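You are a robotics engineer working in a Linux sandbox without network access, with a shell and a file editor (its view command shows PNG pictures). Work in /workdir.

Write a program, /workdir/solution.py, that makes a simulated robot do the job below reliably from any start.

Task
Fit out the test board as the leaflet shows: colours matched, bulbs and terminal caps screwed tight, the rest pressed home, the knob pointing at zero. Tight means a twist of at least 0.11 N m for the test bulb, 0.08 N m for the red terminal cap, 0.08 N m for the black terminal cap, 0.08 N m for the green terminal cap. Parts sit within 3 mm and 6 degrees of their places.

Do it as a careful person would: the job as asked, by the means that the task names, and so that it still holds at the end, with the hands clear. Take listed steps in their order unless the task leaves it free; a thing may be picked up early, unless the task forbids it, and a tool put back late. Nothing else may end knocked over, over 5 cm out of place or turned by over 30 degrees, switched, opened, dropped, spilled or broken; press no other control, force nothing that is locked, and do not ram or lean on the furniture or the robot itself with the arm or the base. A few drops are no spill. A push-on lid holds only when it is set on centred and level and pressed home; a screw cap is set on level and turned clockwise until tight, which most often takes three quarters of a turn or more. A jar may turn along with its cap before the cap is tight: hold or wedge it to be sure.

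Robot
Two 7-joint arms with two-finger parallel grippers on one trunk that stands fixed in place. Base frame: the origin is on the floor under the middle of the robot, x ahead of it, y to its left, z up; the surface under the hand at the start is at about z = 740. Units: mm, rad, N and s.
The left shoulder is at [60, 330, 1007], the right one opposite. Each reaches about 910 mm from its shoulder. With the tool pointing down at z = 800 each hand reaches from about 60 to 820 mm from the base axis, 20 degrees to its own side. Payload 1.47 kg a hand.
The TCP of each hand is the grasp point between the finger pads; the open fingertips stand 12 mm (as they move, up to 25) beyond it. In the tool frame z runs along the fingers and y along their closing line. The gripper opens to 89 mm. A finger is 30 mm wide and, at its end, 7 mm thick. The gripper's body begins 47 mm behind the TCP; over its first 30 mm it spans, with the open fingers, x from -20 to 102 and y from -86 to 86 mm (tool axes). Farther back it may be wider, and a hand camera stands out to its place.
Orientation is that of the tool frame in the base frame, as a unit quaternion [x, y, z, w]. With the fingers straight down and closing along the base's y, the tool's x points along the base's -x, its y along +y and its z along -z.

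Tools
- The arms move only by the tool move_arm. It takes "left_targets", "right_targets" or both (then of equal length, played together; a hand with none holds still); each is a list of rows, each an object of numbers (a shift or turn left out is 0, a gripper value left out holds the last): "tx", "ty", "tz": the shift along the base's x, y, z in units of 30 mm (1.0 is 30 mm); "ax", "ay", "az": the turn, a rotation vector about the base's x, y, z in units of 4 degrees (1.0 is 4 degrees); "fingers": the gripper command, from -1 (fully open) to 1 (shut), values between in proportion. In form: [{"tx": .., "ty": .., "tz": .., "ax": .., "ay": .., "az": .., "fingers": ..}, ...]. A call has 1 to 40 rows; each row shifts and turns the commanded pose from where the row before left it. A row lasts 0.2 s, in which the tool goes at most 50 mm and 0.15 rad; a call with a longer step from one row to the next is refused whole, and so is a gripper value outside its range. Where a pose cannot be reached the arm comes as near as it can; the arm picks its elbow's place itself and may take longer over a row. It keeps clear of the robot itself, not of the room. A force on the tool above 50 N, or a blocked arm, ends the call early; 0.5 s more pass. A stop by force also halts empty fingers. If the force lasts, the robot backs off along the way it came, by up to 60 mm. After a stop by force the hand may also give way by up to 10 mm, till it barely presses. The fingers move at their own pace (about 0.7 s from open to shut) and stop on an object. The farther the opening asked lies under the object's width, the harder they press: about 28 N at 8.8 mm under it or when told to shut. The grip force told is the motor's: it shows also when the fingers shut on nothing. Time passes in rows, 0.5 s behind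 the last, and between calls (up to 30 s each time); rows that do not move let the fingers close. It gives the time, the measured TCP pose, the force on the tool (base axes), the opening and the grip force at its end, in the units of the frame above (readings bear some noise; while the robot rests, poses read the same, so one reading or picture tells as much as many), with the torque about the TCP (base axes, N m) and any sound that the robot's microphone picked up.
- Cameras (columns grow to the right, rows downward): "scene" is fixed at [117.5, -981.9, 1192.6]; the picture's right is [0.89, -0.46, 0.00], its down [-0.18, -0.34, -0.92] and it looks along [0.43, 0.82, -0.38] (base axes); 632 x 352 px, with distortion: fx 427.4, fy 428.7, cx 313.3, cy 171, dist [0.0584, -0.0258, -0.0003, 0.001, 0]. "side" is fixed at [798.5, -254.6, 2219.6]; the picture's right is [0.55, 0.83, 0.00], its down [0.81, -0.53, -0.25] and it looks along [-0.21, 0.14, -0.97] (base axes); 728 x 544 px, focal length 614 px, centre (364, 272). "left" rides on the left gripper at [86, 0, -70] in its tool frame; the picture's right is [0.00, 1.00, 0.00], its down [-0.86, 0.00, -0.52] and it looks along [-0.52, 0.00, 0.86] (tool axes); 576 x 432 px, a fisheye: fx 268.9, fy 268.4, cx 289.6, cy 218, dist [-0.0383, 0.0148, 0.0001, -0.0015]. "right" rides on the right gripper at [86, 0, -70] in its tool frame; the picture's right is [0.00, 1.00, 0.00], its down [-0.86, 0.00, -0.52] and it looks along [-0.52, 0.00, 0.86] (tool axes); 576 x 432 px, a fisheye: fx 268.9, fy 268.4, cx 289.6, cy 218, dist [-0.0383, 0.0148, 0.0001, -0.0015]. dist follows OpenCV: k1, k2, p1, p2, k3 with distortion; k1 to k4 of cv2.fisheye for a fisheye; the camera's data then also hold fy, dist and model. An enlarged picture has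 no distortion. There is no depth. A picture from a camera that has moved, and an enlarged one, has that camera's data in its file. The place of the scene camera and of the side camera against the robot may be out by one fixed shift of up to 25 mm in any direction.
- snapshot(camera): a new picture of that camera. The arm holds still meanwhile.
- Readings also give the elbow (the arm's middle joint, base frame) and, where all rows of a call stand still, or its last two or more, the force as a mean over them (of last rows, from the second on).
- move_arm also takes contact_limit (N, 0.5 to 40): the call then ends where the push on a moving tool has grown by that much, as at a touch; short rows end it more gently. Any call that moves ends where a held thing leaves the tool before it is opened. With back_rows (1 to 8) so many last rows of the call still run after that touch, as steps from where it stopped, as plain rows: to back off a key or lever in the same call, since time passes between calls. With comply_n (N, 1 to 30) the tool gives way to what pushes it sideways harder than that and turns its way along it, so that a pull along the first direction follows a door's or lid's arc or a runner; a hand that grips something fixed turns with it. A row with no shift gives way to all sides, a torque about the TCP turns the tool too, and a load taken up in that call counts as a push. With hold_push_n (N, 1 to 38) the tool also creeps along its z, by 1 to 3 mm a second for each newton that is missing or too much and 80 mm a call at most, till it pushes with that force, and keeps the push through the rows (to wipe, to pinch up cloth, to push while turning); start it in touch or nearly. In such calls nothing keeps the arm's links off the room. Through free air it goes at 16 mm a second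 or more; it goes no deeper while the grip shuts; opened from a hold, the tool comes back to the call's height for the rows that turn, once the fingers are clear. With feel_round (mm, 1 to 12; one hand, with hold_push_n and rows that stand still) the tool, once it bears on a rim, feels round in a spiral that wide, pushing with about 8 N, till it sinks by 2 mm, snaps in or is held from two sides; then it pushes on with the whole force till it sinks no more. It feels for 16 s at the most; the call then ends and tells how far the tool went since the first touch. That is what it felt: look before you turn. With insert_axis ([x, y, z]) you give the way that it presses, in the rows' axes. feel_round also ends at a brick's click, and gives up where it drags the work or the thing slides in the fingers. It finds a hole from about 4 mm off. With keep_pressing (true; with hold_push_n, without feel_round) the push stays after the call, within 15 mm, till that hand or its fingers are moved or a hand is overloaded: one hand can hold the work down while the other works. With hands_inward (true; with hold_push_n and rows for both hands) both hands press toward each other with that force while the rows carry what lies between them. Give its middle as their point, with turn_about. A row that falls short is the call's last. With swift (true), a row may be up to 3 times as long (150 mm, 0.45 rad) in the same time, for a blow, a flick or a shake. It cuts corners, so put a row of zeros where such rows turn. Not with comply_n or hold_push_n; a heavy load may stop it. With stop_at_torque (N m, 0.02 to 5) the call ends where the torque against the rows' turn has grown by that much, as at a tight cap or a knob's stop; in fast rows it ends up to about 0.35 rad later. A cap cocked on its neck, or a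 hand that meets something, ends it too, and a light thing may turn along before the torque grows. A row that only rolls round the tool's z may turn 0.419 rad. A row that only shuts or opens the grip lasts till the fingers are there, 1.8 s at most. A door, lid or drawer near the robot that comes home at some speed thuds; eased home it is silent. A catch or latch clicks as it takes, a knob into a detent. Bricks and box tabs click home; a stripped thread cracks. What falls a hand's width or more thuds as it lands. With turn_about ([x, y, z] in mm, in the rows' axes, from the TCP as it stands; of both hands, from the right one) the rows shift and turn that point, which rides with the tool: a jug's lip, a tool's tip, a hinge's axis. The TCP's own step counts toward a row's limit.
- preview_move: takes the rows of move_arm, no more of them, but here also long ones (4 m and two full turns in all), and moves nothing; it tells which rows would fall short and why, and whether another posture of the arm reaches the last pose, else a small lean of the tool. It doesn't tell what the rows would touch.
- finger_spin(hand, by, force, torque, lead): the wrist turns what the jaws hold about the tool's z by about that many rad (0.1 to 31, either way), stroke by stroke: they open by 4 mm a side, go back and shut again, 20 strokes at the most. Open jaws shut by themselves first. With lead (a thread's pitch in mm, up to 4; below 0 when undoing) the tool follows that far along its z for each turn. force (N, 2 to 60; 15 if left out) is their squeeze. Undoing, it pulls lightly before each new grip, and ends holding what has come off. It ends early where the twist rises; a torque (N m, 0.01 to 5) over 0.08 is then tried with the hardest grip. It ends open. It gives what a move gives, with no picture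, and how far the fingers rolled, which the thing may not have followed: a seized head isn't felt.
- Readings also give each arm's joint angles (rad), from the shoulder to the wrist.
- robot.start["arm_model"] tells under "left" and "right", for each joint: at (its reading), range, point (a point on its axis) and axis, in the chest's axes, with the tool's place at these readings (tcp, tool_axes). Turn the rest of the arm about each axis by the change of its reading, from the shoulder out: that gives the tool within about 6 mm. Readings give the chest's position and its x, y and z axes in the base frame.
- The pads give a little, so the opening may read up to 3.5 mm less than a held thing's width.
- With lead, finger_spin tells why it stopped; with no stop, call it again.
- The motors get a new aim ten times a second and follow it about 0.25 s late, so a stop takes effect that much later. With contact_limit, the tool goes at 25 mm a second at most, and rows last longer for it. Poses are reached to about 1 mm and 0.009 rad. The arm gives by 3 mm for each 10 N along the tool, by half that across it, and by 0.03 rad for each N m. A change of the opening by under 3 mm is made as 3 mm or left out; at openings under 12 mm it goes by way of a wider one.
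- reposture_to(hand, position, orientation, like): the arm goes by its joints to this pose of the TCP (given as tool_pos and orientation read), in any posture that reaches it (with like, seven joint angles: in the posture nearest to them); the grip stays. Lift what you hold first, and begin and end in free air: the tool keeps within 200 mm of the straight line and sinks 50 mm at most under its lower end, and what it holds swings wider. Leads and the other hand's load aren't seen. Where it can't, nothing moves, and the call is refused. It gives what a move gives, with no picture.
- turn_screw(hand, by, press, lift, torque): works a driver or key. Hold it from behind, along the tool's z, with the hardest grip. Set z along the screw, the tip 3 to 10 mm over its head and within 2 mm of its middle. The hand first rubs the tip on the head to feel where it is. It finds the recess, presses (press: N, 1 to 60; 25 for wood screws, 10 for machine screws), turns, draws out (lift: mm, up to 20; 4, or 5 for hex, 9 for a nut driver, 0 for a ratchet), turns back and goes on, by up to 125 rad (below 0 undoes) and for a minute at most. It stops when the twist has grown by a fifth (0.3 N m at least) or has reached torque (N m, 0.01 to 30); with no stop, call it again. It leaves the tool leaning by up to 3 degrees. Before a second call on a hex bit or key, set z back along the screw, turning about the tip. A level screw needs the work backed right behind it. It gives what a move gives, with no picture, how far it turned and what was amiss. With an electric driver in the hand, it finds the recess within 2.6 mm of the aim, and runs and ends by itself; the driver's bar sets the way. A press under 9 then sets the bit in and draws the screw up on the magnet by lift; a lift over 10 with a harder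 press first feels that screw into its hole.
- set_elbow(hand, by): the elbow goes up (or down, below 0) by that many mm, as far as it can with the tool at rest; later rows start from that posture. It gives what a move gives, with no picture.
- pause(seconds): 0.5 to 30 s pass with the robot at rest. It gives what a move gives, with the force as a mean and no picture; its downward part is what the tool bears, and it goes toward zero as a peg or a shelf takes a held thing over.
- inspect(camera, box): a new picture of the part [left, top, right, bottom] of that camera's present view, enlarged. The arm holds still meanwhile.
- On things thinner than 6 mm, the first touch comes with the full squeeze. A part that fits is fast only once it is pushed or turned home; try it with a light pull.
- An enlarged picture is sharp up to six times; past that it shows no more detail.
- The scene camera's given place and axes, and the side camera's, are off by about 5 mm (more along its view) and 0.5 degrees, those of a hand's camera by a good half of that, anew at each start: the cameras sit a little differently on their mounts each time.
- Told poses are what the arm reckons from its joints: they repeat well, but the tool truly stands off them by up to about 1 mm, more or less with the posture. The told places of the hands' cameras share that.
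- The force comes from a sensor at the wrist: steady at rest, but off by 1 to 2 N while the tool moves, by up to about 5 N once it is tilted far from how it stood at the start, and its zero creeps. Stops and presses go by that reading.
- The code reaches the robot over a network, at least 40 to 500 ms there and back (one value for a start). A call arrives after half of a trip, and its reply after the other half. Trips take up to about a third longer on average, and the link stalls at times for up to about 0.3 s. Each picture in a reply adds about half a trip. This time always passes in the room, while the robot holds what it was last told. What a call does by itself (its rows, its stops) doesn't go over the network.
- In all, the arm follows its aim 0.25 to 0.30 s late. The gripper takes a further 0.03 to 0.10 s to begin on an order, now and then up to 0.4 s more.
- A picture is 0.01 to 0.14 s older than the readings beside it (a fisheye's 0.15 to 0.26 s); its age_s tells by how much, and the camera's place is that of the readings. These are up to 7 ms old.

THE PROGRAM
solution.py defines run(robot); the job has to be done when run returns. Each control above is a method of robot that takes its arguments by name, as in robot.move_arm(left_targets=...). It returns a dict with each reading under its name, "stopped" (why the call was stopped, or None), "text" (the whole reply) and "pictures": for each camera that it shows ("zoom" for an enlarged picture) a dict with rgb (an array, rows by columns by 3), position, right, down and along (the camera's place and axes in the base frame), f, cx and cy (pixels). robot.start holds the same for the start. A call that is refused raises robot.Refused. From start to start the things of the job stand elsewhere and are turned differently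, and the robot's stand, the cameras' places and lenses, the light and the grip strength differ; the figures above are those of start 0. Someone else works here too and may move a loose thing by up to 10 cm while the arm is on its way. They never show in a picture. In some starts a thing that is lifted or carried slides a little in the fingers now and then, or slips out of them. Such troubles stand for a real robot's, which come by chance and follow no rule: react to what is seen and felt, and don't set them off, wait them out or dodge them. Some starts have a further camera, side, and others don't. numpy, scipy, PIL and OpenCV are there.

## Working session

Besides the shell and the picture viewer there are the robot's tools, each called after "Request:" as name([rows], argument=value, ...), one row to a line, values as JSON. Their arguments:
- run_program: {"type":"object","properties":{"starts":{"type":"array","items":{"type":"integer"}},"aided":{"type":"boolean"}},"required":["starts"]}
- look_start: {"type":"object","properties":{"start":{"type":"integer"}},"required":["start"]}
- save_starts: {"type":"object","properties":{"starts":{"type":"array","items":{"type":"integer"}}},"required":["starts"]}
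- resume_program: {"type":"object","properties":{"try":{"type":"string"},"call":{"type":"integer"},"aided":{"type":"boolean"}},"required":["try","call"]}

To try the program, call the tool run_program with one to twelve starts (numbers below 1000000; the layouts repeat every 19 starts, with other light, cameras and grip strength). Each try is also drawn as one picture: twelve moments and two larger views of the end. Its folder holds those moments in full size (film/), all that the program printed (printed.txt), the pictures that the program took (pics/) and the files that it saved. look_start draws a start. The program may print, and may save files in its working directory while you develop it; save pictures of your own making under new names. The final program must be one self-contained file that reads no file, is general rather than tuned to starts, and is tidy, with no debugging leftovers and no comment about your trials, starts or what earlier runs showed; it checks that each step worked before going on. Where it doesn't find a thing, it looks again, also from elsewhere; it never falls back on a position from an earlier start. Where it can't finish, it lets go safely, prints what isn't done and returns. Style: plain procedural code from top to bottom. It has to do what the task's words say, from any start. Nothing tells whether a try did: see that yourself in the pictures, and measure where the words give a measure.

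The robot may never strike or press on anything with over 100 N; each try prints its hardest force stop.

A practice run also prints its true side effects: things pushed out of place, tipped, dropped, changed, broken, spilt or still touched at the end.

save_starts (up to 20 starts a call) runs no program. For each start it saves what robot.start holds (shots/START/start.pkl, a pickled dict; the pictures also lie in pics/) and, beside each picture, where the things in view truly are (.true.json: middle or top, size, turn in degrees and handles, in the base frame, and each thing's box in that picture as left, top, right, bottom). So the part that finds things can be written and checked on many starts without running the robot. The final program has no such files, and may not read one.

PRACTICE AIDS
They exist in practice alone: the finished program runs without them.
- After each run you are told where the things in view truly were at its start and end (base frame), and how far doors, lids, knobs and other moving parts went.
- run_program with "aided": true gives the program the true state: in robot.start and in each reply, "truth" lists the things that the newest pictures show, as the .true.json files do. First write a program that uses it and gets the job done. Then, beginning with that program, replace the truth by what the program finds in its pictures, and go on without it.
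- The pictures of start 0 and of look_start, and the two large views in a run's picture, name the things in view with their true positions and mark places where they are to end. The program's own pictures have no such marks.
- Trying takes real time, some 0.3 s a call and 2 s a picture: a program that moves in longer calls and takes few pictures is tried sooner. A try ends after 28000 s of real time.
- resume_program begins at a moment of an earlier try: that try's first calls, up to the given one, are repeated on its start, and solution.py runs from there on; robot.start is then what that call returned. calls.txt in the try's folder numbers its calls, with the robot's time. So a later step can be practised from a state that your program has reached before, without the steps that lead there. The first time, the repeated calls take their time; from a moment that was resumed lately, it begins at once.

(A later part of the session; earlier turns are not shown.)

```bash
cd /workdir && cat dev/src/i_work.py
```

```text
# ---------------------------------------------------------------- keeping track of the parts

def missing_kinds():
    return [kind for kind in KINDS for _ in range(sum(k is kind for k, _ in world.steps) - len(loose_parts(kind)))]


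def forget(part):
    world.parts = [other for other in world.parts if other is not part]
    world.held = {hand: None if held is part else held for hand, held in world.held.items()}
    redraw()


def lose(part, spot, why):
    """Gives up what is known of a part; the surroundings of the spot will be looked at next."""
    forget(part)
    world.to_look_at.append(np.r_[spot[:2], world.table])
    raise Setback("the " + part.kind.name + " " + why)


def take_stock(views):
    """Brings the list of loose parts up to date with new views."""
    views = [view for view in views if view is not None]
    for part in loose_parts():
        showing = views_of([view for view in views if shows(view, middle(part), part.kind.radius)], middle(part), 0)
        if len(showing) > 1:
            place, fit = settle(part, showing)
            log("  stock", part.kind.name, middle(part), part.fit, fit, apart(place, part.pose))  #DBG
            if fit < 0.7 * min(part.fit, 1):
                forget(part)
    world.parts += detect(views, missing_kinds(), world.parts)
    redraw()


def look_round(spot):
    take_stock([look(spot, 190, 330, lean - Z) for lean in (0.25 * Y, -0.25 * Y, -0.25 * X)])


# ---------------------------------------------------------------- picking up and laying down

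def withdraw(hand, vector):
    """Moves a hand straight out of a tight spot. After a push the arm may need to be told twice."""
    goal = shift(vector) @ tool(hand)
    if straight(hand, goal, 15) is None and not close(tool(hand), goal, 4, 5):
        straight(hand, goal, 15)


def shuts_on(hand, width):
    return -4.5 < set_fingers(hand, 0) - width < 2.5


def take(hand, part, own, grip_pose, use):
    """Notes that a hand, meant to be at grip_pose, has shut on a part whose pose was own; the pads centre it."""
    off = apply(inverse(tool(hand)), grip_pose[:3, 3]) * [1, 0, 1]
    part.grip[hand] = shift(off) @ inverse(grip_pose) @ own
    part.pose, part.use, part.width = None, use, opening(hand)
    world.held[hand] = part
    redraw()


def check_held(hand):
    part = world.held[hand]
    if opening(hand) < min(part.width - 6, 5):
        lose(part, tool(hand)[:3, 3], "slipped out of the fingers")


def check_grip(hand, cameras):
    """Measures how a part sits in a hand with the cameras of these hands. One alone only tells of a clear slide."""
    part, place, both = world.held[hand], tool(hand), len(cameras) > 1
    kind, grip = part.kind, part.grip[hand]
    views = [photo(camera, apply(place @ grip, kind.middle), kind.radius + 12) for camera in cameras]
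    check_held(hand)
    points, sights = apply(grip, kind.points), [(view, place) for view in views]
    pinched = points[(np.abs(points[:, 0]) < 15) & (points[:, 2] < tip(part.width))]
    downward = unit(-place[2, :3] * [1, 0, 1] + 0.01 * Z)
    axes = frame(np.cross(Y, downward), downward, pinched.mean(0) * [1, 0, 1] if len(pinched) else tip(part.width) * Z)
    measured, fit = refine(kind, grip, sights, axes, (2 if both else 0.4, 0.5, 2.5, 0.7, 3, 0.7))
    if fit < 0.9:
        wider = refine(kind, grip, sights, axes, (5 if both else 1, 0.5, 6, 1, 12, 1))
        measured, fit = wider if wider[1] > fit + 0.08 else (measured, fit)
    if both and kind.family == "capacitor":
        measured = inverse(place) @ find_pins(kind, place @ measured, views)
    change = apply(measured, kind.bottom * Z) - apply(grip, kind.bottom * Z)
    slid = np.linalg.norm(change) > 2 or measured[:3, 2] @ grip[:3, 2] < np.cos(np.radians(6))
    log("  grip", kind.name, hand, len(cameras), "fit", fit, "foot moved", change, "turned", np.degrees(twist(grip, measured)), "SLID" * bool(slid))  #DBG
    event("grip", kind=kind.name, views=[v.number for v in views], before=tool(hand) @ grip, pose=tool(hand) @ measured, fit=fit)  #DBG
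    if fit > 0.5 and (both or slid):
        part.grip[hand] = measured
        if measured[:3, 2] @ grip[:3, 2] < 0:
            part.use = "carry"
            raise Setback("the " + kind.name + " is held the wrong way round")


def recognise(part, view):
    """Checks in a close view that a part lies where it was, and corrects its pose."""
    place, fit = settle(part, [view])
    log("  hover", part.kind.name, "fit", part.fit, fit, "moved", apply(place, part.kind.middle) - middle(part), np.degrees(twist(part.pose, place)))  #DBG
    event("hover", kind=part.kind.name, views=[view.number], before=part.pose, pose=place, fit=fit)  #DBG
    if fit < 0.55:
        lose(part, middle(part), "is not where it was")
    part.pose = aim_pointer(place, view) if part.kind is KNOB else place


def pick_up(grasp):
    part, hand, planned = grasp.part, grasp.hand, squared(grasp.part)
    log("PICK", part.kind.name, hand, grasp.use, middle(part), "cost", float(grasp.cost), "z", (planned @ grasp.tool)[:3, 2], "w", float(grasp.width), float(grasp.gap))  #DBG
    redraw()
    travel(hand, planned @ grasp.tool @ shift(-STANDOFF * Z), grasp.gap)
    recognise(part, photo(hand, middle(part), part.kind.radius + 20))
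    place = part.pose @ facing(part.kind, part.pose, planned[:3, 0]) @ grasp.tool
    redraw([part])
    room = finger_room(place, grasp.width)
    if room is None or not close(place, planned @ grasp.tool, 15, 15):
        raise Setback("the " + part.kind.name + " has to be taken otherwise")
    if abs(room[1] - opening(hand)) > 2:
        set_fingers(hand, room[1])
    if approach(hand, place, place[:3, 2]) > 2.5 or not shuts_on(hand, grasp.width):
        world.failed_grasps.append(place)
        set_fingers(hand, room[1])
        withdraw(hand, -STANDOFF * place[:3, 2])
        lose(part, middle(part), "could not be gripped")
    take(hand, part, part.pose, place, grasp.use)
    withdraw(hand, 60 * Z)
    check_held(hand)


def let_go(hand, gap, own):
    """Opens a hand; its part then has the given pose."""
    world.held[hand].pose, world.held[hand] = own, None
    set_fingers(hand, gap)
    redraw()


def put_down(hand):
    """Lays a hand's part on the bare table, where it is easy to take again."""
    part = world.held[hand]
    check_grip(hand, [hand])
    own = None if part.setbacks > 4 else better_place(part.kind, hand, part.grip[hand], part.width, tool(hand)[:3, 3])
    if own is None:
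        own = any_place(part.kind, hand, part.grip[hand], tool(hand)[:3, 3])
    log("PUT", part.kind.name, hand, own[:3, 3], "z", (own @ inverse(part.grip[hand]))[:3, 2])  #DBG
    travel(hand, shift(45 * Z) @ own @ inverse(part.grip[hand]))
    check_grip(hand, [hand])
    lowest = apply(tool(hand) @ part.grip[hand], part.kind.corners)[:, 2].min()
    place = shift((world.table - lowest - 2) * Z) @ tool(hand)
    short = approach(hand, place, -Z, limit=4, slowly=7)
    check_held(hand)
    if short > 10:
        withdraw(hand, 50 * Z)
        raise Setback("something is in the way of the " + part.kind.name)
    let_go(hand, part.width + 16, own)
    withdraw(hand, 20 * Z - 40 * place[:3, 2])


# ---------------------------------------------------------------- from hand to hand

MEETING = np.array([430.0, 0, 915])


def presented(giver):
    """A held part's pose in its hand, rolled so that its x points where the hand that holds it sideways is."""
    part = world.held[giver]
    return part.grip[giver] @ facing(part.kind, part.grip[giver], -Z if part.use == "side" else X)


def receiving(giver):
    """The tool pose and opening with which the other hand takes a part, clear of the giver's fingers."""
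    part, own = world.held[giver], presented(giver)
    pads = apply(inverse(own), pad_points(round(part.width)))
    taken = pads[np.abs(pads[:, 0]) < 18, 2]
    if part.use == "side":
        tips = shift(taken.max(initial=part.kind.hold - 2.5) * Z + 2.5 * Z) @ FROM_ABOVE
    else:
        tips = shift(taken.min(initial=part.kind.shank + 2.5) * Z - 17.5 * Z) @ SIDEWAYS @ shift(4.4 * Z)
    grip, width = gripped(part.kind, tips)
    return tool(giver) @ own @ inverse(grip), width


def present(giver):
    """Brings both hands together, at right angles, and measures the grip with both cameras."""
    side = SIDE[giver if world.held[giver].use == "side" else OTHER[giver]]
    travel(giver, frame([0, side, 1], [0, -side, 1], MEETING) @ inverse(presented(giver)))
    check_held(giver)
    place, width = receiving(giver)
    travel(OTHER[giver], place @ shift(-80 * Z), max(width + 18, 40))
    check_grip(giver, [giver, OTHER[giver]])
    world.held[giver].shown = True


def hand_over(giver):
    """Passes a part from a hand that holds it sideways to one that takes it from the top, or back."""
    part, taker = world.held[giver], OTHER[giver]
    log("PASS", part.kind.name, giver, part.use)  #DBG
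    present(giver)
    place, width = receiving(giver)
    own, given_width = tool(giver) @ part.grip[giver], part.width
    if width < 8 or approach(taker, place, place[:3, 2]) > 2.5 or not shuts_on(taker, width):
        set_fingers(taker, width + 18)
        withdraw(taker, -80 * place[:3, 2])
        raise Setback("the " + part.kind.name + " could not be passed on")
    take(taker, part, own, place, "axial" if part.use == "side" else "side")
    let_go(giver, given_width + 20, None)
    withdraw(giver, -70 * tool(giver)[:3, 2])
    check_grip(taker, [taker, giver])


# ---------------------------------------------------------------- setting parts in

PITCH = {"bulb": 3.6, "cap": 1.0}
TWIST = {"bulb": 0.15, "cap": 0.12}
PUSH = {"fuse": 24, "capacitor": 24, "link": 12, "knob": 8, "lens": 6, "bulb": 5, "cap": 5}  # with the part in the grip
GIVE_UP, GIVE_OUT = 0.85, 0.27  # mm by which an arm gives for each newton that it bears


def height_over(hand, seat):
    return (tool(hand) @ world.held[hand].grip[hand] - seat)[2, 3]


def force_on(hand):
    return np.array(world.readings[hand + "_ft_force"])


def nudge(hand, vector, **options):
    row = dict(zip(("tx", "ty", "tz"), (np.asarray(vector) / 30).tolist()))
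    call("move_arm", **{hand + "_targets": [row, {}, {}]}, **options)


def snapped():
    """Whether something has snapped in, and has not popped out again."""
    return [sound for sound in world.sounds if sound in ("snap", "pop")][-1:] == ["snap"]


def sink(hand, goal, force, pinned=False):
    """Pushes a hand down step by step till it is as low as a point, bears with this force or something snaps.

    The hand keeps over the point till it first bears, and from then on gives way sideways, unless it is pinned.
    """
    zero, aim = force_on(hand), tool(hand)[:3, 3]
    inward = unit((SHOULDER[hand] - goal) * [1, 1, 0])
    push, lean, guided, world.sounds = 0 * Z, 0.0, False, []
    for _ in range(24):
        bearing, miss = pinned or push[2] > 1.5, goal - tool(hand)[:3, 3]
        guided = not pinned and (guided or bearing)
        stride = min(4 if bearing else 2.5, GIVE_UP * (force + 2 - push[2]))
        more_lean = bearing * GIVE_OUT * (push[2] + stride / GIVE_UP) - lean
        aside = more_lean * inward + (0.2 * push * bearing + 0.7 * miss * (not guided)) * [1, 1, 0]
        if push[2] < 26:
            nudge(hand, aside - stride * Z)
        else:
            nudge(hand, aside, hold_push_n=min(push[2] + 8, 38))
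        aim, lean, push = aim + aside - stride * Z, lean + more_lean, force_on(hand) - zero
        log("     sink", float(stride), tool(hand)[:3, 3] - goal, "F", push, world.sounds)  #DBG
        if push[2] > force or tool(hand)[2, 3] < goal[2] or snapped():
            break
    nudge(hand, np.clip(tool(hand)[:3, 3] - aim, -15, 42))
    log("     eased", tool(hand)[:3, 3] - goal, "F", force_on(hand) - zero, world.sounds)  #DBG


def lead_in(hand, seat, height):
    """Sets a held part on its seat and brings it down below a height, feeling for the way if it must."""
    part = world.held[hand]
    kind, place = part.kind, seat @ inverse(part.grip[hand])
    approach(hand, shift((kind.rim + 3) * Z) @ place, -Z)
    log("  over", (tool(hand) - place)[:3, 3])  #DBG
    sink(hand, place[:3, 3] - 2.5 * Z, PUSH[kind.family])
    if not snapped() and height_over(hand, seat) > height:
        nudge(hand, 0 * Z, hold_push_n=10, feel_round=3 if kind.small else 2, insert_axis=[0, 0, -1])
        log("  felt", (tool(hand) - place)[:3, 3], world.sounds)  #DBG
        if not snapped() and PUSH[kind.family] > 12:
            sink(hand, np.r_[tool(hand)[:2, 3], place[2, 3] - 2.5], PUSH[kind.family])
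    if not snapped():
        check_grip(hand, [hand])
        if height_over(hand, seat) > height:
            withdraw(hand, 45 * Z)
            part.shown = False
            raise Setback("the " + kind.name + " did not go in")


def touch_top(hand, kind, seat):
    """Feels for a part's top with the shut fingertips. Gives their place on it when it is home."""
    on_top = frame(tool(hand)[:3, 0], -Z, seat[:3, 3] + (kind.top + tip(0) + 0.4) * Z)
    straight(hand, shift((kind.rim + 6) * Z) @ on_top, 15)
    set_fingers(hand, 0)
    approach(hand, shift(-5 * Z) @ on_top, -Z, limit=4, slowly=kind.rim + 6)
    log("  touch at", float((tool(hand) - on_top)[2, 3]), world.sounds)  #DBG
    return on_top[:3, 3]


def press_home(hand, kind, seat):
    """Presses a part home unless it has snapped in already. Gives whether it is fast at its proper height."""
    home = touch_top(hand, kind, seat)
    if not snapped() and tool(hand)[2, 3] > home[2] - 3:
        sink(hand, home - 3 * Z, 36, pinned=True)
    return snapped() and abs(tool(hand)[2, 3] - home[2]) < 2


def screw_tight(hand, kind, seat):
    """Screws a part down. Gives whether it got tight at its proper height."""
    for _ in range(3):
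        reply = call("finger_spin", hand=hand, by=22, force=15, torque=TWIST[kind.family], lead=PITCH[kind.family])
        if "rose to the torque" in reply["text"]:
            home = touch_top(hand, kind, seat)
            return abs(tool(hand)[2, 3] - home[2]) < 2
    return False


def turn_to_zero(hand, seat):
    """Turns the knob till its pointer is seen to stand at zero. Gives whether it does."""
    for _ in range(4):
        set_fingers(hand, 50)
        error = twist(aim_pointer(seat, photo(hand, apply(seat, KNOB.middle), KNOB.radius + 12)), seat)[2]
        log("  pointer off", float(np.degrees(error)))  #DBG
        if abs(error) < np.radians(3):
            return True
        place = frame(tool(hand)[:3, 0], -Z, apply(seat, (KNOB.hold + tip(32)) * Z))
        approach(hand, place, -Z)
        set_fingers(hand, 0)
        follow(hand, between(tool(hand), tool(hand) @ turn(Z, -np.degrees(error)), 5), stop_at_torque=0.2)
        set_fingers(hand, 50)
        withdraw(hand, 50 * Z)
    return False


def set_in(hand):
    """Brings a part held from the top to its seat and makes it fast there."""
    part = world.held[hand]
    kind = part.kind
    way = seating(kind, hand, part.grip[hand], part.width)
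    if way is None:
        part.setbacks += 2
        raise Setback("the " + kind.name + " cannot be set in as it is held")
    seat = way[1]
    log("SET", kind.name, hand, seat[:3, 3], "cost", float(way[0]))  #DBG
    travel(hand, shift(45 * Z) @ seat @ inverse(part.grip[hand]))
    check_grip(hand, [hand])
    room = finger_room(seat @ inverse(part.grip[hand]), part.width)
    gap = part.width + 8 if room is None else room[1]
    lead_in(hand, seat, kind.rim - (4 if kind.family in PITCH else 2.5))
    if kind.family in PITCH:
        on_axis = frame(tool(hand)[:3, 0], -Z, [*(tool(hand) @ part.grip[hand])[:2, 3], tool(hand)[2, 3]])
        let_go(hand, gap, seat)
        straight(hand, on_axis, 3)
        part.done = screw_tight(hand, kind, seat)
    else:
        let_go(hand, gap, seat)
        part.done = press_home(hand, kind, seat)
    withdraw(hand, 40 * Z)
    if not part.done:
        lose(part, seat[:3, 3], "is not fast in its seat")
    if kind is KNOB and not turn_to_zero(hand, seat):
        world.not_done.append("the knob's pointer")
    set_fingers(hand, 60)  #DBG
    view = photo(hand, middle(part), part.kind.radius + 15)  #DBG
    place, fit = refine(part.kind, seat, [(view, np.eye(4))], seat, (0.5, 0.5, 3, 1, 1, 2))  #DBG
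    place = aim_pointer(place, view) if part.kind is KNOB else place  #DBG
    log("  seated", part.kind.name, fit, (place - seat)[:3, 3], np.degrees(twist(seat, place)))  #DBG
    event("seated", kind=part.kind.name, views=[view.number], before=seat, pose=place, fit=fit)  #DBG


# ---------------------------------------------------------------- the job

def advance(kind):
    """Takes the next step toward having a part of this kind in its seat. Gives whether it is there."""
    hand = next((hand for hand in HANDS if world.held[hand] is not None), None)
    if hand is not None:
        part = world.held[hand]
        check_held(hand)
        unwanted = part.kind is not kind or part.use == "carry" or part.setbacks > 2
        if unwanted and (part.use != "axial" or part.kind.small or part.setbacks > 4):
            put_down(hand)
            part.setbacks = 0
        elif unwanted or part.use == "side":
            hand_over(hand)
        elif not part.shown and (part.kind.family == "capacitor" or part.setbacks > 0):
            present(hand)
        else:
            set_in(hand)
            return True
    elif world.to_look_at:
        look_round(world.to_look_at.pop())
    elif not loose_parts(kind):
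        if world.surveys > 3:
            raise Setback("no " + kind.name + " was found")
        take_stock(survey())
    else:
        grasp = choose_grasp(kind)
        if grasp is None:
            part = loose_parts(kind)[0]
            lose(part, middle(part), "cannot be reached")
        grasp.part.shown = False
        pick_up(grasp)
    return False


def fit_part(kind):
    """Works at one step of the leaflet until it is done or has gone wrong too often."""
    setbacks = 0
    for _ in range(60):
        try:
            if advance(kind):
                return True
        except Setback as setback:
            print("Setback:", setback)
            log("SETBACK", setback)  #DBG
            setbacks += 1
            for part in world.held.values():
                if part is not None:
                    part.setbacks += 1
            if setbacks > 8:
                break
    return False


def hands_clear():
    """Lays down whatever is still held and takes both hands away from the table."""
    for hand in HANDS * 3:
        try:
            if world.held[hand] is not None:
                put_down(hand)
            rest(hand)
        except Setback as setback:
            print("Setback:", setback)
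            if world.held[hand] is not None:
                world.held[hand].setbacks = 9


def run(robot):
    begin(robot)
    try:
        take_stock(get_bearings())
    except Setback as setback:
        print("Nothing is done:", setback)
        return
    while world.steps:
        if not fit_part(world.steps[0][0]):
            world.not_done.append(world.steps[0][0].name)
        world.steps.pop(0)
    hands_clear()
    print("Not done: " + ", ".join(world.not_done) if world.not_done else "The board is fitted out.")
```

```bash
cd /workdir && cat dev/src/e_scene.py dev/src/f_fit.py
```

```text
# ---------------------------------------------------------------- colours

# Bounds of log(red / green), log(green / blue) and log brightness.
COLOURS = {"table": ((0.2, 0.56), (-0.05, 0.23), (0, 9)),
           "cream": ((-0.06, 0.12), (0.09, 0.3), (4.7, 9)),
           "wood": ((0.06, 0.42), (0.24, 0.7), (0, 9)),
           "black": ((-0.16, 0.19), (-0.16, 0.19), (0, 4.9)),
           "white": ((-0.15, 0.18), (-0.15, 0.18), (4.55, 9)),
           "metal": ((-0.16, 0.2), (-0.16, 0.19), (0, 9)),
           "brass": ((-0.05, 0.55), (0.24, 2), (0, 9)),
           "red": ((0.56, 3), (-0.1, 0.42), (0, 9)),
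           "orange": ((0.12, 1.2), (0.4, 3), (0, 9)),
           "yellow": ((-0.15, 0.24), (0.43, 3), (0, 9)),
           "green": ((-3, -0.22), (0.15, 2), (0, 9)),
           "blue": ((-2, -0.1), (-2, -0.12), (0, 9))}
TABLE_TONE = (0.37, 0.09)


def tones(view, rgb):
    red, green, blue = np.moveaxis(np.log(rgb[..., :3] + np.float32(4)), -1, 0)
    cast = world.cast[view.hand]
    return np.stack([red - green - cast[0], green - blue - cast[1], (red + green + blue) / 3], -1)


def likeness(tone, colour):
    """From 1, well within the colour's bounds, to -1, well outside them."""
    low, high = np.float32(COLOURS[colour]).T
    inside = np.minimum(tone - low, high - tone) / np.float32([0.05, 0.05, 0.15])
    return np.clip(np.minimum(np.minimum(inside[..., 0], inside[..., 1]), inside[..., 2]), -1, 1)


def balance_colours(views):
    """Measures each camera's colour cast on the table top."""
    for hand in HANDS:
        world.cast[hand] = (0.0, 0.0)
        tone = np.vstack([tones(v, v.rgb[::8, ::8]).reshape(-1, 3) for v in views if v.hand == hand])
        world.cast[hand] = (np.median(tone[likeness(tone, "table") > 0, :2], axis=0) - TABLE_TONE).tolist()


def overhead(view, image, corner, shape, step, level):
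    """A view's image laid onto a level grid whose rows run along x; NaN where it shows nothing."""
    lens = np.array([[view.f, 0, view.centre[0]], [0, view.f, view.centre[1]], [0, 0, 1]])
    grid = np.array([[0, step, corner[0]], [step, 0, corner[1]], [0, 0, level], [0, 0, 1]])
    return cv2.warpPerspective(np.float32(image), lens @ inverse(eye(view))[:3] @ grid, shape[::-1],
                               flags=cv2.INTER_LINEAR | cv2.WARP_INVERSE_MAP, borderValue=(np.nan,) * 4)


def mosaic(views, images, level, combine=np.add):
    """The views' images over the whole map: their mean, or their least or greatest; -1 where none shows."""
    total, count = np.zeros(MAP_SHAPE, np.float32), np.zeros(MAP_SHAPE, np.float32)
    for view, image in zip(views, images):
        layer = overhead(view, image, MAP_CORNER, MAP_SHAPE, CELL, level)
        shown = np.isfinite(layer)
        total = np.where(shown, np.where(count > 0, combine(total, layer), layer), total)
        count += shown
    return np.where(count > 0, total / (np.maximum(count, 1) if combine is np.add else 1), -1)


def colour_mosaic(views, colour, level, combine=np.add):
    return mosaic(views, (likeness(tones(v, v.rgb), colour) for v in views), level, combine)


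def patches(mask, least_area):
    """The connected patches of a map, largest first, each as its points' x and y."""
    count, labels, stats, _ = cv2.connectedComponentsWithStats(np.uint8(mask))
    return [np.float32(MAP_CORNER + CELL * np.argwhere(labels == k))
            for k in sorted(range(1, count), key=lambda k: -stats[k, 4]) if stats[k, 4] * CELL ** 2 >= least_area]


def paint(image, points, value):
    """Fills the convex hull of points given as column and row."""
    hull = cv2.convexHull(np.int32(np.clip(points, -8000, 8000) * 16))
    return cv2.fillConvexPoly(image, hull, value, shift=4)


def footprint(points):
    return paint(np.zeros(MAP_SHAPE, np.uint8), (points[:, 1::-1] - MAP_CORNER[::-1]) / CELL, 1) > 0


def opened(mask, size):
    return cv2.morphologyEx(np.uint8(mask), cv2.MORPH_OPEN, np.ones((size, size))) > 0


# ---------------------------------------------------------------- the board and the cameras

def find_board(views):
    """Roughly: where a cream rectangle of the board's size fits best."""
    cream = np.float32(colour_mosaic(views, "cream", world.table + BOARD_HEIGHT))
    best = -np.inf
    for yaw in range(-20, 21, 2):
        pattern = np.zeros((200, 240), np.float32)
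        for grow, value in ((14, -1), (0, 1)):
            corners = apply(turn(Z, yaw), box((-108 - grow, 108 + grow), (-178 - grow, 178 + grow), (0,)))
            paint(pattern, corners[:, 1::-1] / CELL + [120, 100], value)
        score = cv2.matchTemplate(cream, pattern, cv2.TM_CCORR)
        if score.max() > best:
            best, spot = score.max(), np.unravel_index(score.argmax(), score.shape)
            middle = MAP_CORNER + CELL * np.add(spot, [100, 120])
            world.board = shift([*middle, world.table + BOARD_HEIGHT]) @ turn(Z, yaw)


def peak(score):
    """Where a map is highest, to a fraction of a cell."""
    i, j = np.add(np.unravel_index(score[1:-1, 1:-1].argmax(), np.subtract(score.shape, 2)), 1)
    return [i, j] + np.clip([(a - c) / (2 * min(a + c - 2 * b, -1e-9))
                             for a, b, c in (score[i - 1:i + 2, j], score[i, j - 1:j + 2])], -1, 1)


def find_holes(view, reach):
    """The board's empty holes in a view, as their numbers and pixels."""
    step, places, scores = 0.25, apply(world.board, HOLES), {}
    pattern = -np.float32(np.clip(2.2 - step * np.hypot(*np.mgrid[-18:19, -18:19]), 0, 0.4))
    count = int(reach / step)
    grey = view.rgb.mean(2)
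    for number, place in enumerate(places):
        patch = overhead(view, grey, place[:2] - step * (count + 18), (2 * count + 37,) * 2, step, place[2])
        if np.isfinite(patch).all():
            scores[number] = cv2.matchTemplate(patch, pattern, cv2.TM_CCOEFF_NORMED)
    if len(scores) < 8:
        return [], []
    near = np.hypot(*(np.moveaxis(np.indices((2 * count + 1,) * 2), 0, -1) - peak(sum(scores.values()))).T).T < 8
    numbers = [n for n, score in scores.items() if score[near].max() > 0.6]
    spots = [places[n] + [*(step * (peak(np.where(near, scores[n], -1)) - count)), 0] for n in numbers]
    return numbers, project(view, np.reshape(spots, (-1, 3)))


def small_move(change):
    """The pose for three shifts in mm and a rotation vector in degrees."""
    return pose(Rotation.from_rotvec(np.radians(change[3:])).as_matrix(), change[:3])


def true_up(views):
    """Fits the board's pose and the cameras' mounting errors to the holes; the arms may stand a little off."""
    rough, values = world.board, np.zeros(16)
    for reach in (10, 4):
        seen = [(view, *find_holes(view, reach)) for view in views]
        seen = [sight for sight in seen if len(sight[1]) >= 8]
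        if min(sum(sight[0].hand == hand for sight in seen) for hand in HANDS) < 2:
            return False

        def misfit(values):
            world.board = rough @ small_move(np.r_[values[:3], 0, 0, values[3]])
            world.mount_error = {"left": small_move(values[4:10]), "right": small_move(values[10:16])}
            pixels = [(project(view, apply(world.board, HOLES[numbers]) + off) - spots).ravel() / 0.4
                      for (view, numbers, spots), off in zip(seen, values[16:].reshape(-1, 3))]
            return np.concatenate(pixels + [values[16:] / 0.4, values[2:3] / 0.7,
                                            values[4:16] / np.tile([3, 3, 3, 0.4, 0.4, 0.4], 2)])

        fit = least_squares(misfit, np.r_[values[:16], np.zeros(3 * len(seen))], loss="soft_l1", max_nfev=30)
        values, error = fit.x, np.median(np.abs(misfit(fit.x)))
        log("true_up", len(seen), sum(len(s[1]) for s in seen), error, world.board[:3, 3], values[3:16], np.abs(values[16:]).max())  #DBG
    world.table = world.board[2, 3] - BOARD_HEIGHT
    return error < 1.5


# ---------------------------------------------------------------- the other fixtures

RACK_HEIGHT = 16.0
LEAFLET_HEIGHT = 275.0
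LEAFLET_SLOPE = 2.2


def prism(corners, low, high):
    return np.array([(x, y, z) for x, y in corners for z in (low, high)])


def find_leaflet(views, on_table):
    """The ends of the leaflet's foot: the straight near edge of the large white patch, left end last."""
    white = colour_mosaic(views, "white", world.table, np.maximum) > 0
    bare = colour_mosaic(views, "table", world.table, np.maximum) > 0
    x = MAP_CORNER[0] + CELL * np.arange(MAP_SHAPE[0])[:, None]
    found = patches(opened(white & ~bare & on_table & (x > world.board[0, 3] + 120), 5), 15000)
    if not found:
        return None
    front = np.array([(found[0][found[0][:, 1] == y, 0].min(), y) for y in np.unique(found[0][:, 1])])
    lines = [np.polyfit(*front[[k, k + 40]].T[::-1], 1) for k in range(0, len(front) - 40, 3)]
    on_line = max((np.abs(np.polyval(line, front[:, 1]) - front[:, 0]) < 3 for line in lines), key=np.sum)
    line = np.polyfit(*front[on_line].T[::-1], 1)
    return np.array([[np.polyval(line, y), y, world.table] for y in front[on_line, 1][[0, -1]]])


def map_fixtures(views):
    """Finds the table's edges, the racks and the leaflet, and draws them and the board into the map of heights."""
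    table = patches(opened(colour_mosaic(views, "table", world.table) > 0.3, 5), 3000)
    (near, right), (far, left) = np.percentile(np.vstack(table), [0.02, 99.98], axis=0)
    world.table_top = box((near, far), (right, left), (world.table,))
    on_table = footprint(world.table_top)
    world.clutter = [apply(world.board, body) for body in BOARD_BODIES]
    rim = footprint(apply(world.board, box((-121, 121), (-191, 191), (0,))))
    wood = ~opened(colour_mosaic(views, "wood", world.table + RACK_HEIGHT - 1) < 0.4, 5)
    world.racks = []
    ground = np.moveaxis(np.indices(MAP_SHAPE), 0, -1) * CELL + MAP_CORNER
    fixtures = np.where(ground[..., 0] > far - 10, world.table + 900, world.table)
    foot = find_leaflet(views, on_table)
    if foot is not None:
        along, width = unit(foot[1] - foot[0]), np.linalg.norm(foot[1] - foot[0])
        leaflet = frame(np.cross(along, Z), Z, foot[0])
        back, across = np.moveaxis((ground - foot[0, :2]) @ leaflet[:2, :2], -1, 0)
        covered = (back > -2) & (across > -4) & (across < width + 4)
        rise = np.clip(LEAFLET_SLOPE * (back + 4), 0, LEAFLET_HEIGHT)
        fixtures = np.maximum(fixtures, world.table + covered * rise)
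        sheet = [(-2, 0), (LEAFLET_HEIGHT / LEAFLET_SLOPE, LEAFLET_HEIGHT), (230, LEAFLET_HEIGHT), (230, 0)]
        world.clutter.append(apply(leaflet, [(x, y, z) for x, z in sheet for y in (-4, width + 4)]))
        wood &= ~covered
    for patch in patches(opened(wood & on_table & ~rim, 15), 4000):
        world.racks.append(prism(cv2.boxPoints(cv2.minAreaRect(patch)), world.table, world.table + RACK_HEIGHT))
    for body in world.clutter[:len(BOARD_BODIES)] + world.racks:
        fixtures = np.maximum(fixtures, footprint(body) * body[:, 2].max())
    world.fixtures = np.float32(fixtures)
    log("table", near, far, right, left, "leaflet", None if foot is None else foot[:, :2].ravel(), "racks", [np.r_[r.mean(0)[:2], np.ptp(r, axis=0)[:2]] for r in world.racks])  #DBG
    redraw()


def get_bearings():
    """Surveys the table, finds the board, trues up the cameras on it and maps the fixtures. Gives the views."""
    views = survey()
    balance_colours(views)
    find_board(views)
    map_fixtures(views)
    close_ups = []
    for distance in (200, 250):
        holes = apply(world.board, HOLES.mean(0))
        for hand in HANDS[::-1]:
            outward = unit((holes - SHOULDER[hand]) * [1, 1, 0])
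            for yaw, lean in ((-110, 0 * Z), (-40, 0.5 * np.cross(outward, Z)), (0, 0.5 * outward), (110, 0 * Z)):
                close_ups.append(look(holes, 105, distance, lean - Z, [hand], yaw))
            rest(hand)
        if true_up(views + [view for view in close_ups if view is not None]):
            map_fixtures(views)
            return views
    raise Setback("the board was not found")


# ---------------------------------------------------------------- fitting a part's edges to pictures

PROFILE_STEP = 0.2
ROLLS = np.arange(-90, 90, 2)


def hidden(points, camera, body):
    """Which points a convex solid hides from a camera, all in the solid's frame."""
    height = points @ body.planes[:, :3].T + body.planes[:, 3] + 0.05
    rate = (camera - points) @ body.planes[:, :3].T + 1e-9
    crossing = -height / rate
    return np.where(rate < 0, crossing, 0).max(1) < np.where(rate > 0, crossing, 1).min(1)


def visible_edges(kind, place, view):
    """The numbers of the edge samples that a view shows, and which of those lie on a solid's outline."""
    edges, camera = kind.edges, eye(view)[:3, 3]
    local = apply(inverse(place), camera)
    facing = np.einsum("nfk,nk->nf", edges.faces, local - edges.points) > 0
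    rim = facing[:, 0] != facing[:, 1]
    crease = facing.all(1) & ((edges.faces[:, 0] * edges.faces[:, 1]).sum(1) < 0.75)
    chosen = np.flatnonzero(rim | crease)
    for number, body in enumerate(kind.solids):
        chosen = chosen[(edges.solid[chosen] == number) | ~hidden(edges.points[chosen], local, body)]
    for hand_pose, width in view.hands.values():
        if np.linalg.norm(hand_pose[:3, 3] - place[:3, 3]) < 200:
            for body in finger_solids(width):
                points = apply(inverse(hand_pose) @ place, edges.points[chosen])
                chosen = chosen[~hidden(points, apply(inverse(hand_pose), camera), body)]
    pixels = project(view, apply(place, edges.points[chosen]))
    chosen = chosen[((pixels > 4) & (pixels < np.array(view.rgb.shape[1::-1]) - 5)).all(1)]
    return chosen, rim[chosen]


def edge_profiles(kind, place, view, axes, reach):
    """For each visible edge sample: how it moves across its edge for small moves about the axes,
    how much the picture looks like that edge at each distance across, and its weight."""
    chosen, rim = visible_edges(kind, place, view)
    count = int(reach / PROFILE_STEP)
    if len(chosen) < 5:
        return np.zeros((0, 6)), np.zeros((0, 2 * count + 1)), np.zeros(0)
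    edges = kind.edges
    points = apply(place, edges.points[chosen])
    pixels = project(view, points)
    scale = view.f / apply(inverse(eye(view)), points)[:, 2:]
    along = project(view, apply(place, edges.points[chosen] + edges.along[chosen])) - pixels
    weight = edges.length[chosen] * np.minimum(np.linalg.norm(along / scale, axis=1), 1)
    along = unit(along)
    across = along[:, ::-1] * [1, -1]
    outward = project(view, apply(place, edges.points[chosen] + edges.faces[chosen].sum(1))) - pixels
    across *= np.where((across * outward).sum(1, keepdims=True) < 0, -1, 1)
    moves = [project(view, apply(axes @ small_move(change) @ inverse(axes), points)) - pixels for change in np.eye(6)]
    slopes = np.einsum("jnk,nk->nj", moves, across / scale)

    blur = max(0.2 * float(np.median(scale)), 0.8)
    smooth = cv2.GaussianBlur(np.float32(view.rgb), (0, 0), blur)
    line = pixels[:, None] + PROFILE_STEP * np.arange(-count, count + 1)[:, None] * (scale * across)[:, None]

    def tone_at(offset):
        where = np.float32(line + offset[:, None])
        return tones(view, cv2.remap(smooth, where, None, cv2.INTER_LINEAR, borderMode=cv2.BORDER_REPLICATE))

    sharp, skew = (np.linalg.norm((tone_at(blur * way) - tone_at(-blur * way)) * [1.5, 1.5, 1], axis=-1)
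                   for way in (across, along))
    crest = sharp / (cv2.dilate(sharp, np.ones((1, 7))) + 1e-6)
    score = crest ** 2 * sharp ** 2 / (sharp ** 2 + 2 * skew ** 2 + 0.07 ** 2)
    tone = tone_at(0 * across)
    step_out = np.r_[np.ones(7), 0, -np.ones(7)][None] / 14
    for number, body in enumerate(kind.solids):
        own = rim & (edges.solid[chosen] == number)
        if own.any():
            score[own] += cv2.filter2D(np.float64(likeness(tone[own], body.colour)), -1, step_out)
        if body.colour != kind.colour:
            weight[own] *= 1.5
    return slopes, score, weight


def refine(kind, place, sights, axes, spread):
    """The pose near this one whose edges fit the pictures best, and how well they fit.

    Each sight is a view and the pose, in that view, of the frame in which place and axes are given.
    The spread tells how far the pose may be off along and about the axes, in mm and degrees.
    """
    random = np.random.default_rng(0)
    spread, total, fit = np.array(spread, float), np.zeros(6), 0.0
    for share in (1, 0.5, 0.2):
        reach = min(2.5 * share * (spread[:3].max() + spread[3:].max() / 3), 12) + 2
        slopes, score, weight = (np.concatenate(a) for a in zip(*(
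            edge_profiles(kind, base @ place, view, base @ axes, reach) for view, base in sights)))
        if weight.sum() < 15:
            return place, 0.0
        weight, rows = weight / weight.sum(), np.arange(len(weight))
        mean, scatter = np.zeros(6), np.diag(spread * share)
        for softness in (0.6, 0.5, 0.4, 0.3, 0.3, 0.2, 0.2, 0.15):
            soft = cv2.GaussianBlur(score, (21, 1), softness * (0.5 + share) / PROFILE_STEP)
            trials = mean + random.standard_normal((900 if softness == 0.6 else 250, 6)) @ scatter.T
            columns = np.clip((trials @ slopes.T / PROFILE_STEP + soft.shape[1] / 2).astype(int), 0, soft.shape[1] - 1)
            fits_of_trials = soft[rows, columns] @ weight
            best = np.argsort(0.008 * (((total + trials) / spread) ** 2).sum(1) - fits_of_trials)[:25]
            scatter = np.linalg.cholesky(1.3 * np.cov(trials[best].T) + np.diag((0.01 * spread) ** 2))
            mean, fit = trials[best[:12]].mean(0), fits_of_trials[best[:12]].mean()
        place, total = axes @ small_move(mean) @ inverse(axes) @ place, total + mean
    return place, float(fit)


def pin_scores(kind, place, view):
    """For each of the ROLLS of a capacitor: how much a view shows thin things just where its pins would be."""
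    foot = apply(place, -4 * Z)
    zoom = 4 * apply(inverse(eye(view)), foot)[2] / view.f
    corner = project(view, foot) * zoom - 64
    crop = cv2.warpAffine(view.rgb, np.column_stack([zoom * np.eye(2), -corner]), (128, 128), borderMode=cv2.BORDER_REPLICATE)
    crop = cv2.GaussianBlur(crop, (0, 0), 0.8)
    odd = np.linalg.norm(tones(view, crop) - tones(view, cv2.medianBlur(crop, 35)), axis=-1)
    odd = np.float32(odd / (odd + 0.12))
    behind, scores = apply(inverse(place), eye(view)[:3, 3])[2] > 0, []
    for roll in ROLLS:
        body, *two_pins = (project(view, apply(place @ turn(Z, roll), s.points)) * zoom - corner - 4 for s in kind.solids)
        mask = paint(paint(np.zeros((120, 120), np.float32), two_pins[0], 1), two_pins[1], 1)
        if behind:
            paint(mask, body, 0)
        pattern = mask - cv2.GaussianBlur(mask, (0, 0), 6)
        scores.append((cv2.matchTemplate(odd, pattern, cv2.TM_CCORR).max() - 0.04 * mask.sum()) / 16)
    return np.array(scores)


def find_pins(kind, place, views):
    """A capacitor's pose rolled, and turned end for end if need be, so that its pins are where the views show them."""
    ends = [place, place @ shift(kind.top * Z) @ turn(X, 180)]
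    scores = np.array([sum(pin_scores(kind, end, view) for view in views) for end in ends])
    end, roll = np.unravel_index((scores + [[1], [0]]).argmax(), scores.shape)
    log("    pins", scores.max(1), ROLLS[roll])  #DBG
    return ends[end] @ turn(Z, ROLLS[roll])


def aim_pointer(place, view):
    """The knob's pose turned about its axis so that its x follows the white line on its top."""
    x, y = np.mgrid[-14.5:14.6:0.25, -14.5:14.6:0.25]
    top = np.stack([x, y, np.full(x.shape, KNOB.top)], -1)
    grey = cv2.remap(np.float32(view.rgb.mean(2)), np.float32(project(view, apply(place, top))), None, cv2.INTER_LINEAR)
    grey, spots = grey[np.hypot(x, y) < 14.5], top[np.hypot(x, y) < 14.5]
    line = spots[grey > (np.median(grey) + np.percentile(grey, 98)) / 2]
    along = np.linalg.eigh(np.cov(line.T))[1][:, -1]
    return place @ frame(along * np.sign(along @ line.mean(0)), Z)
```

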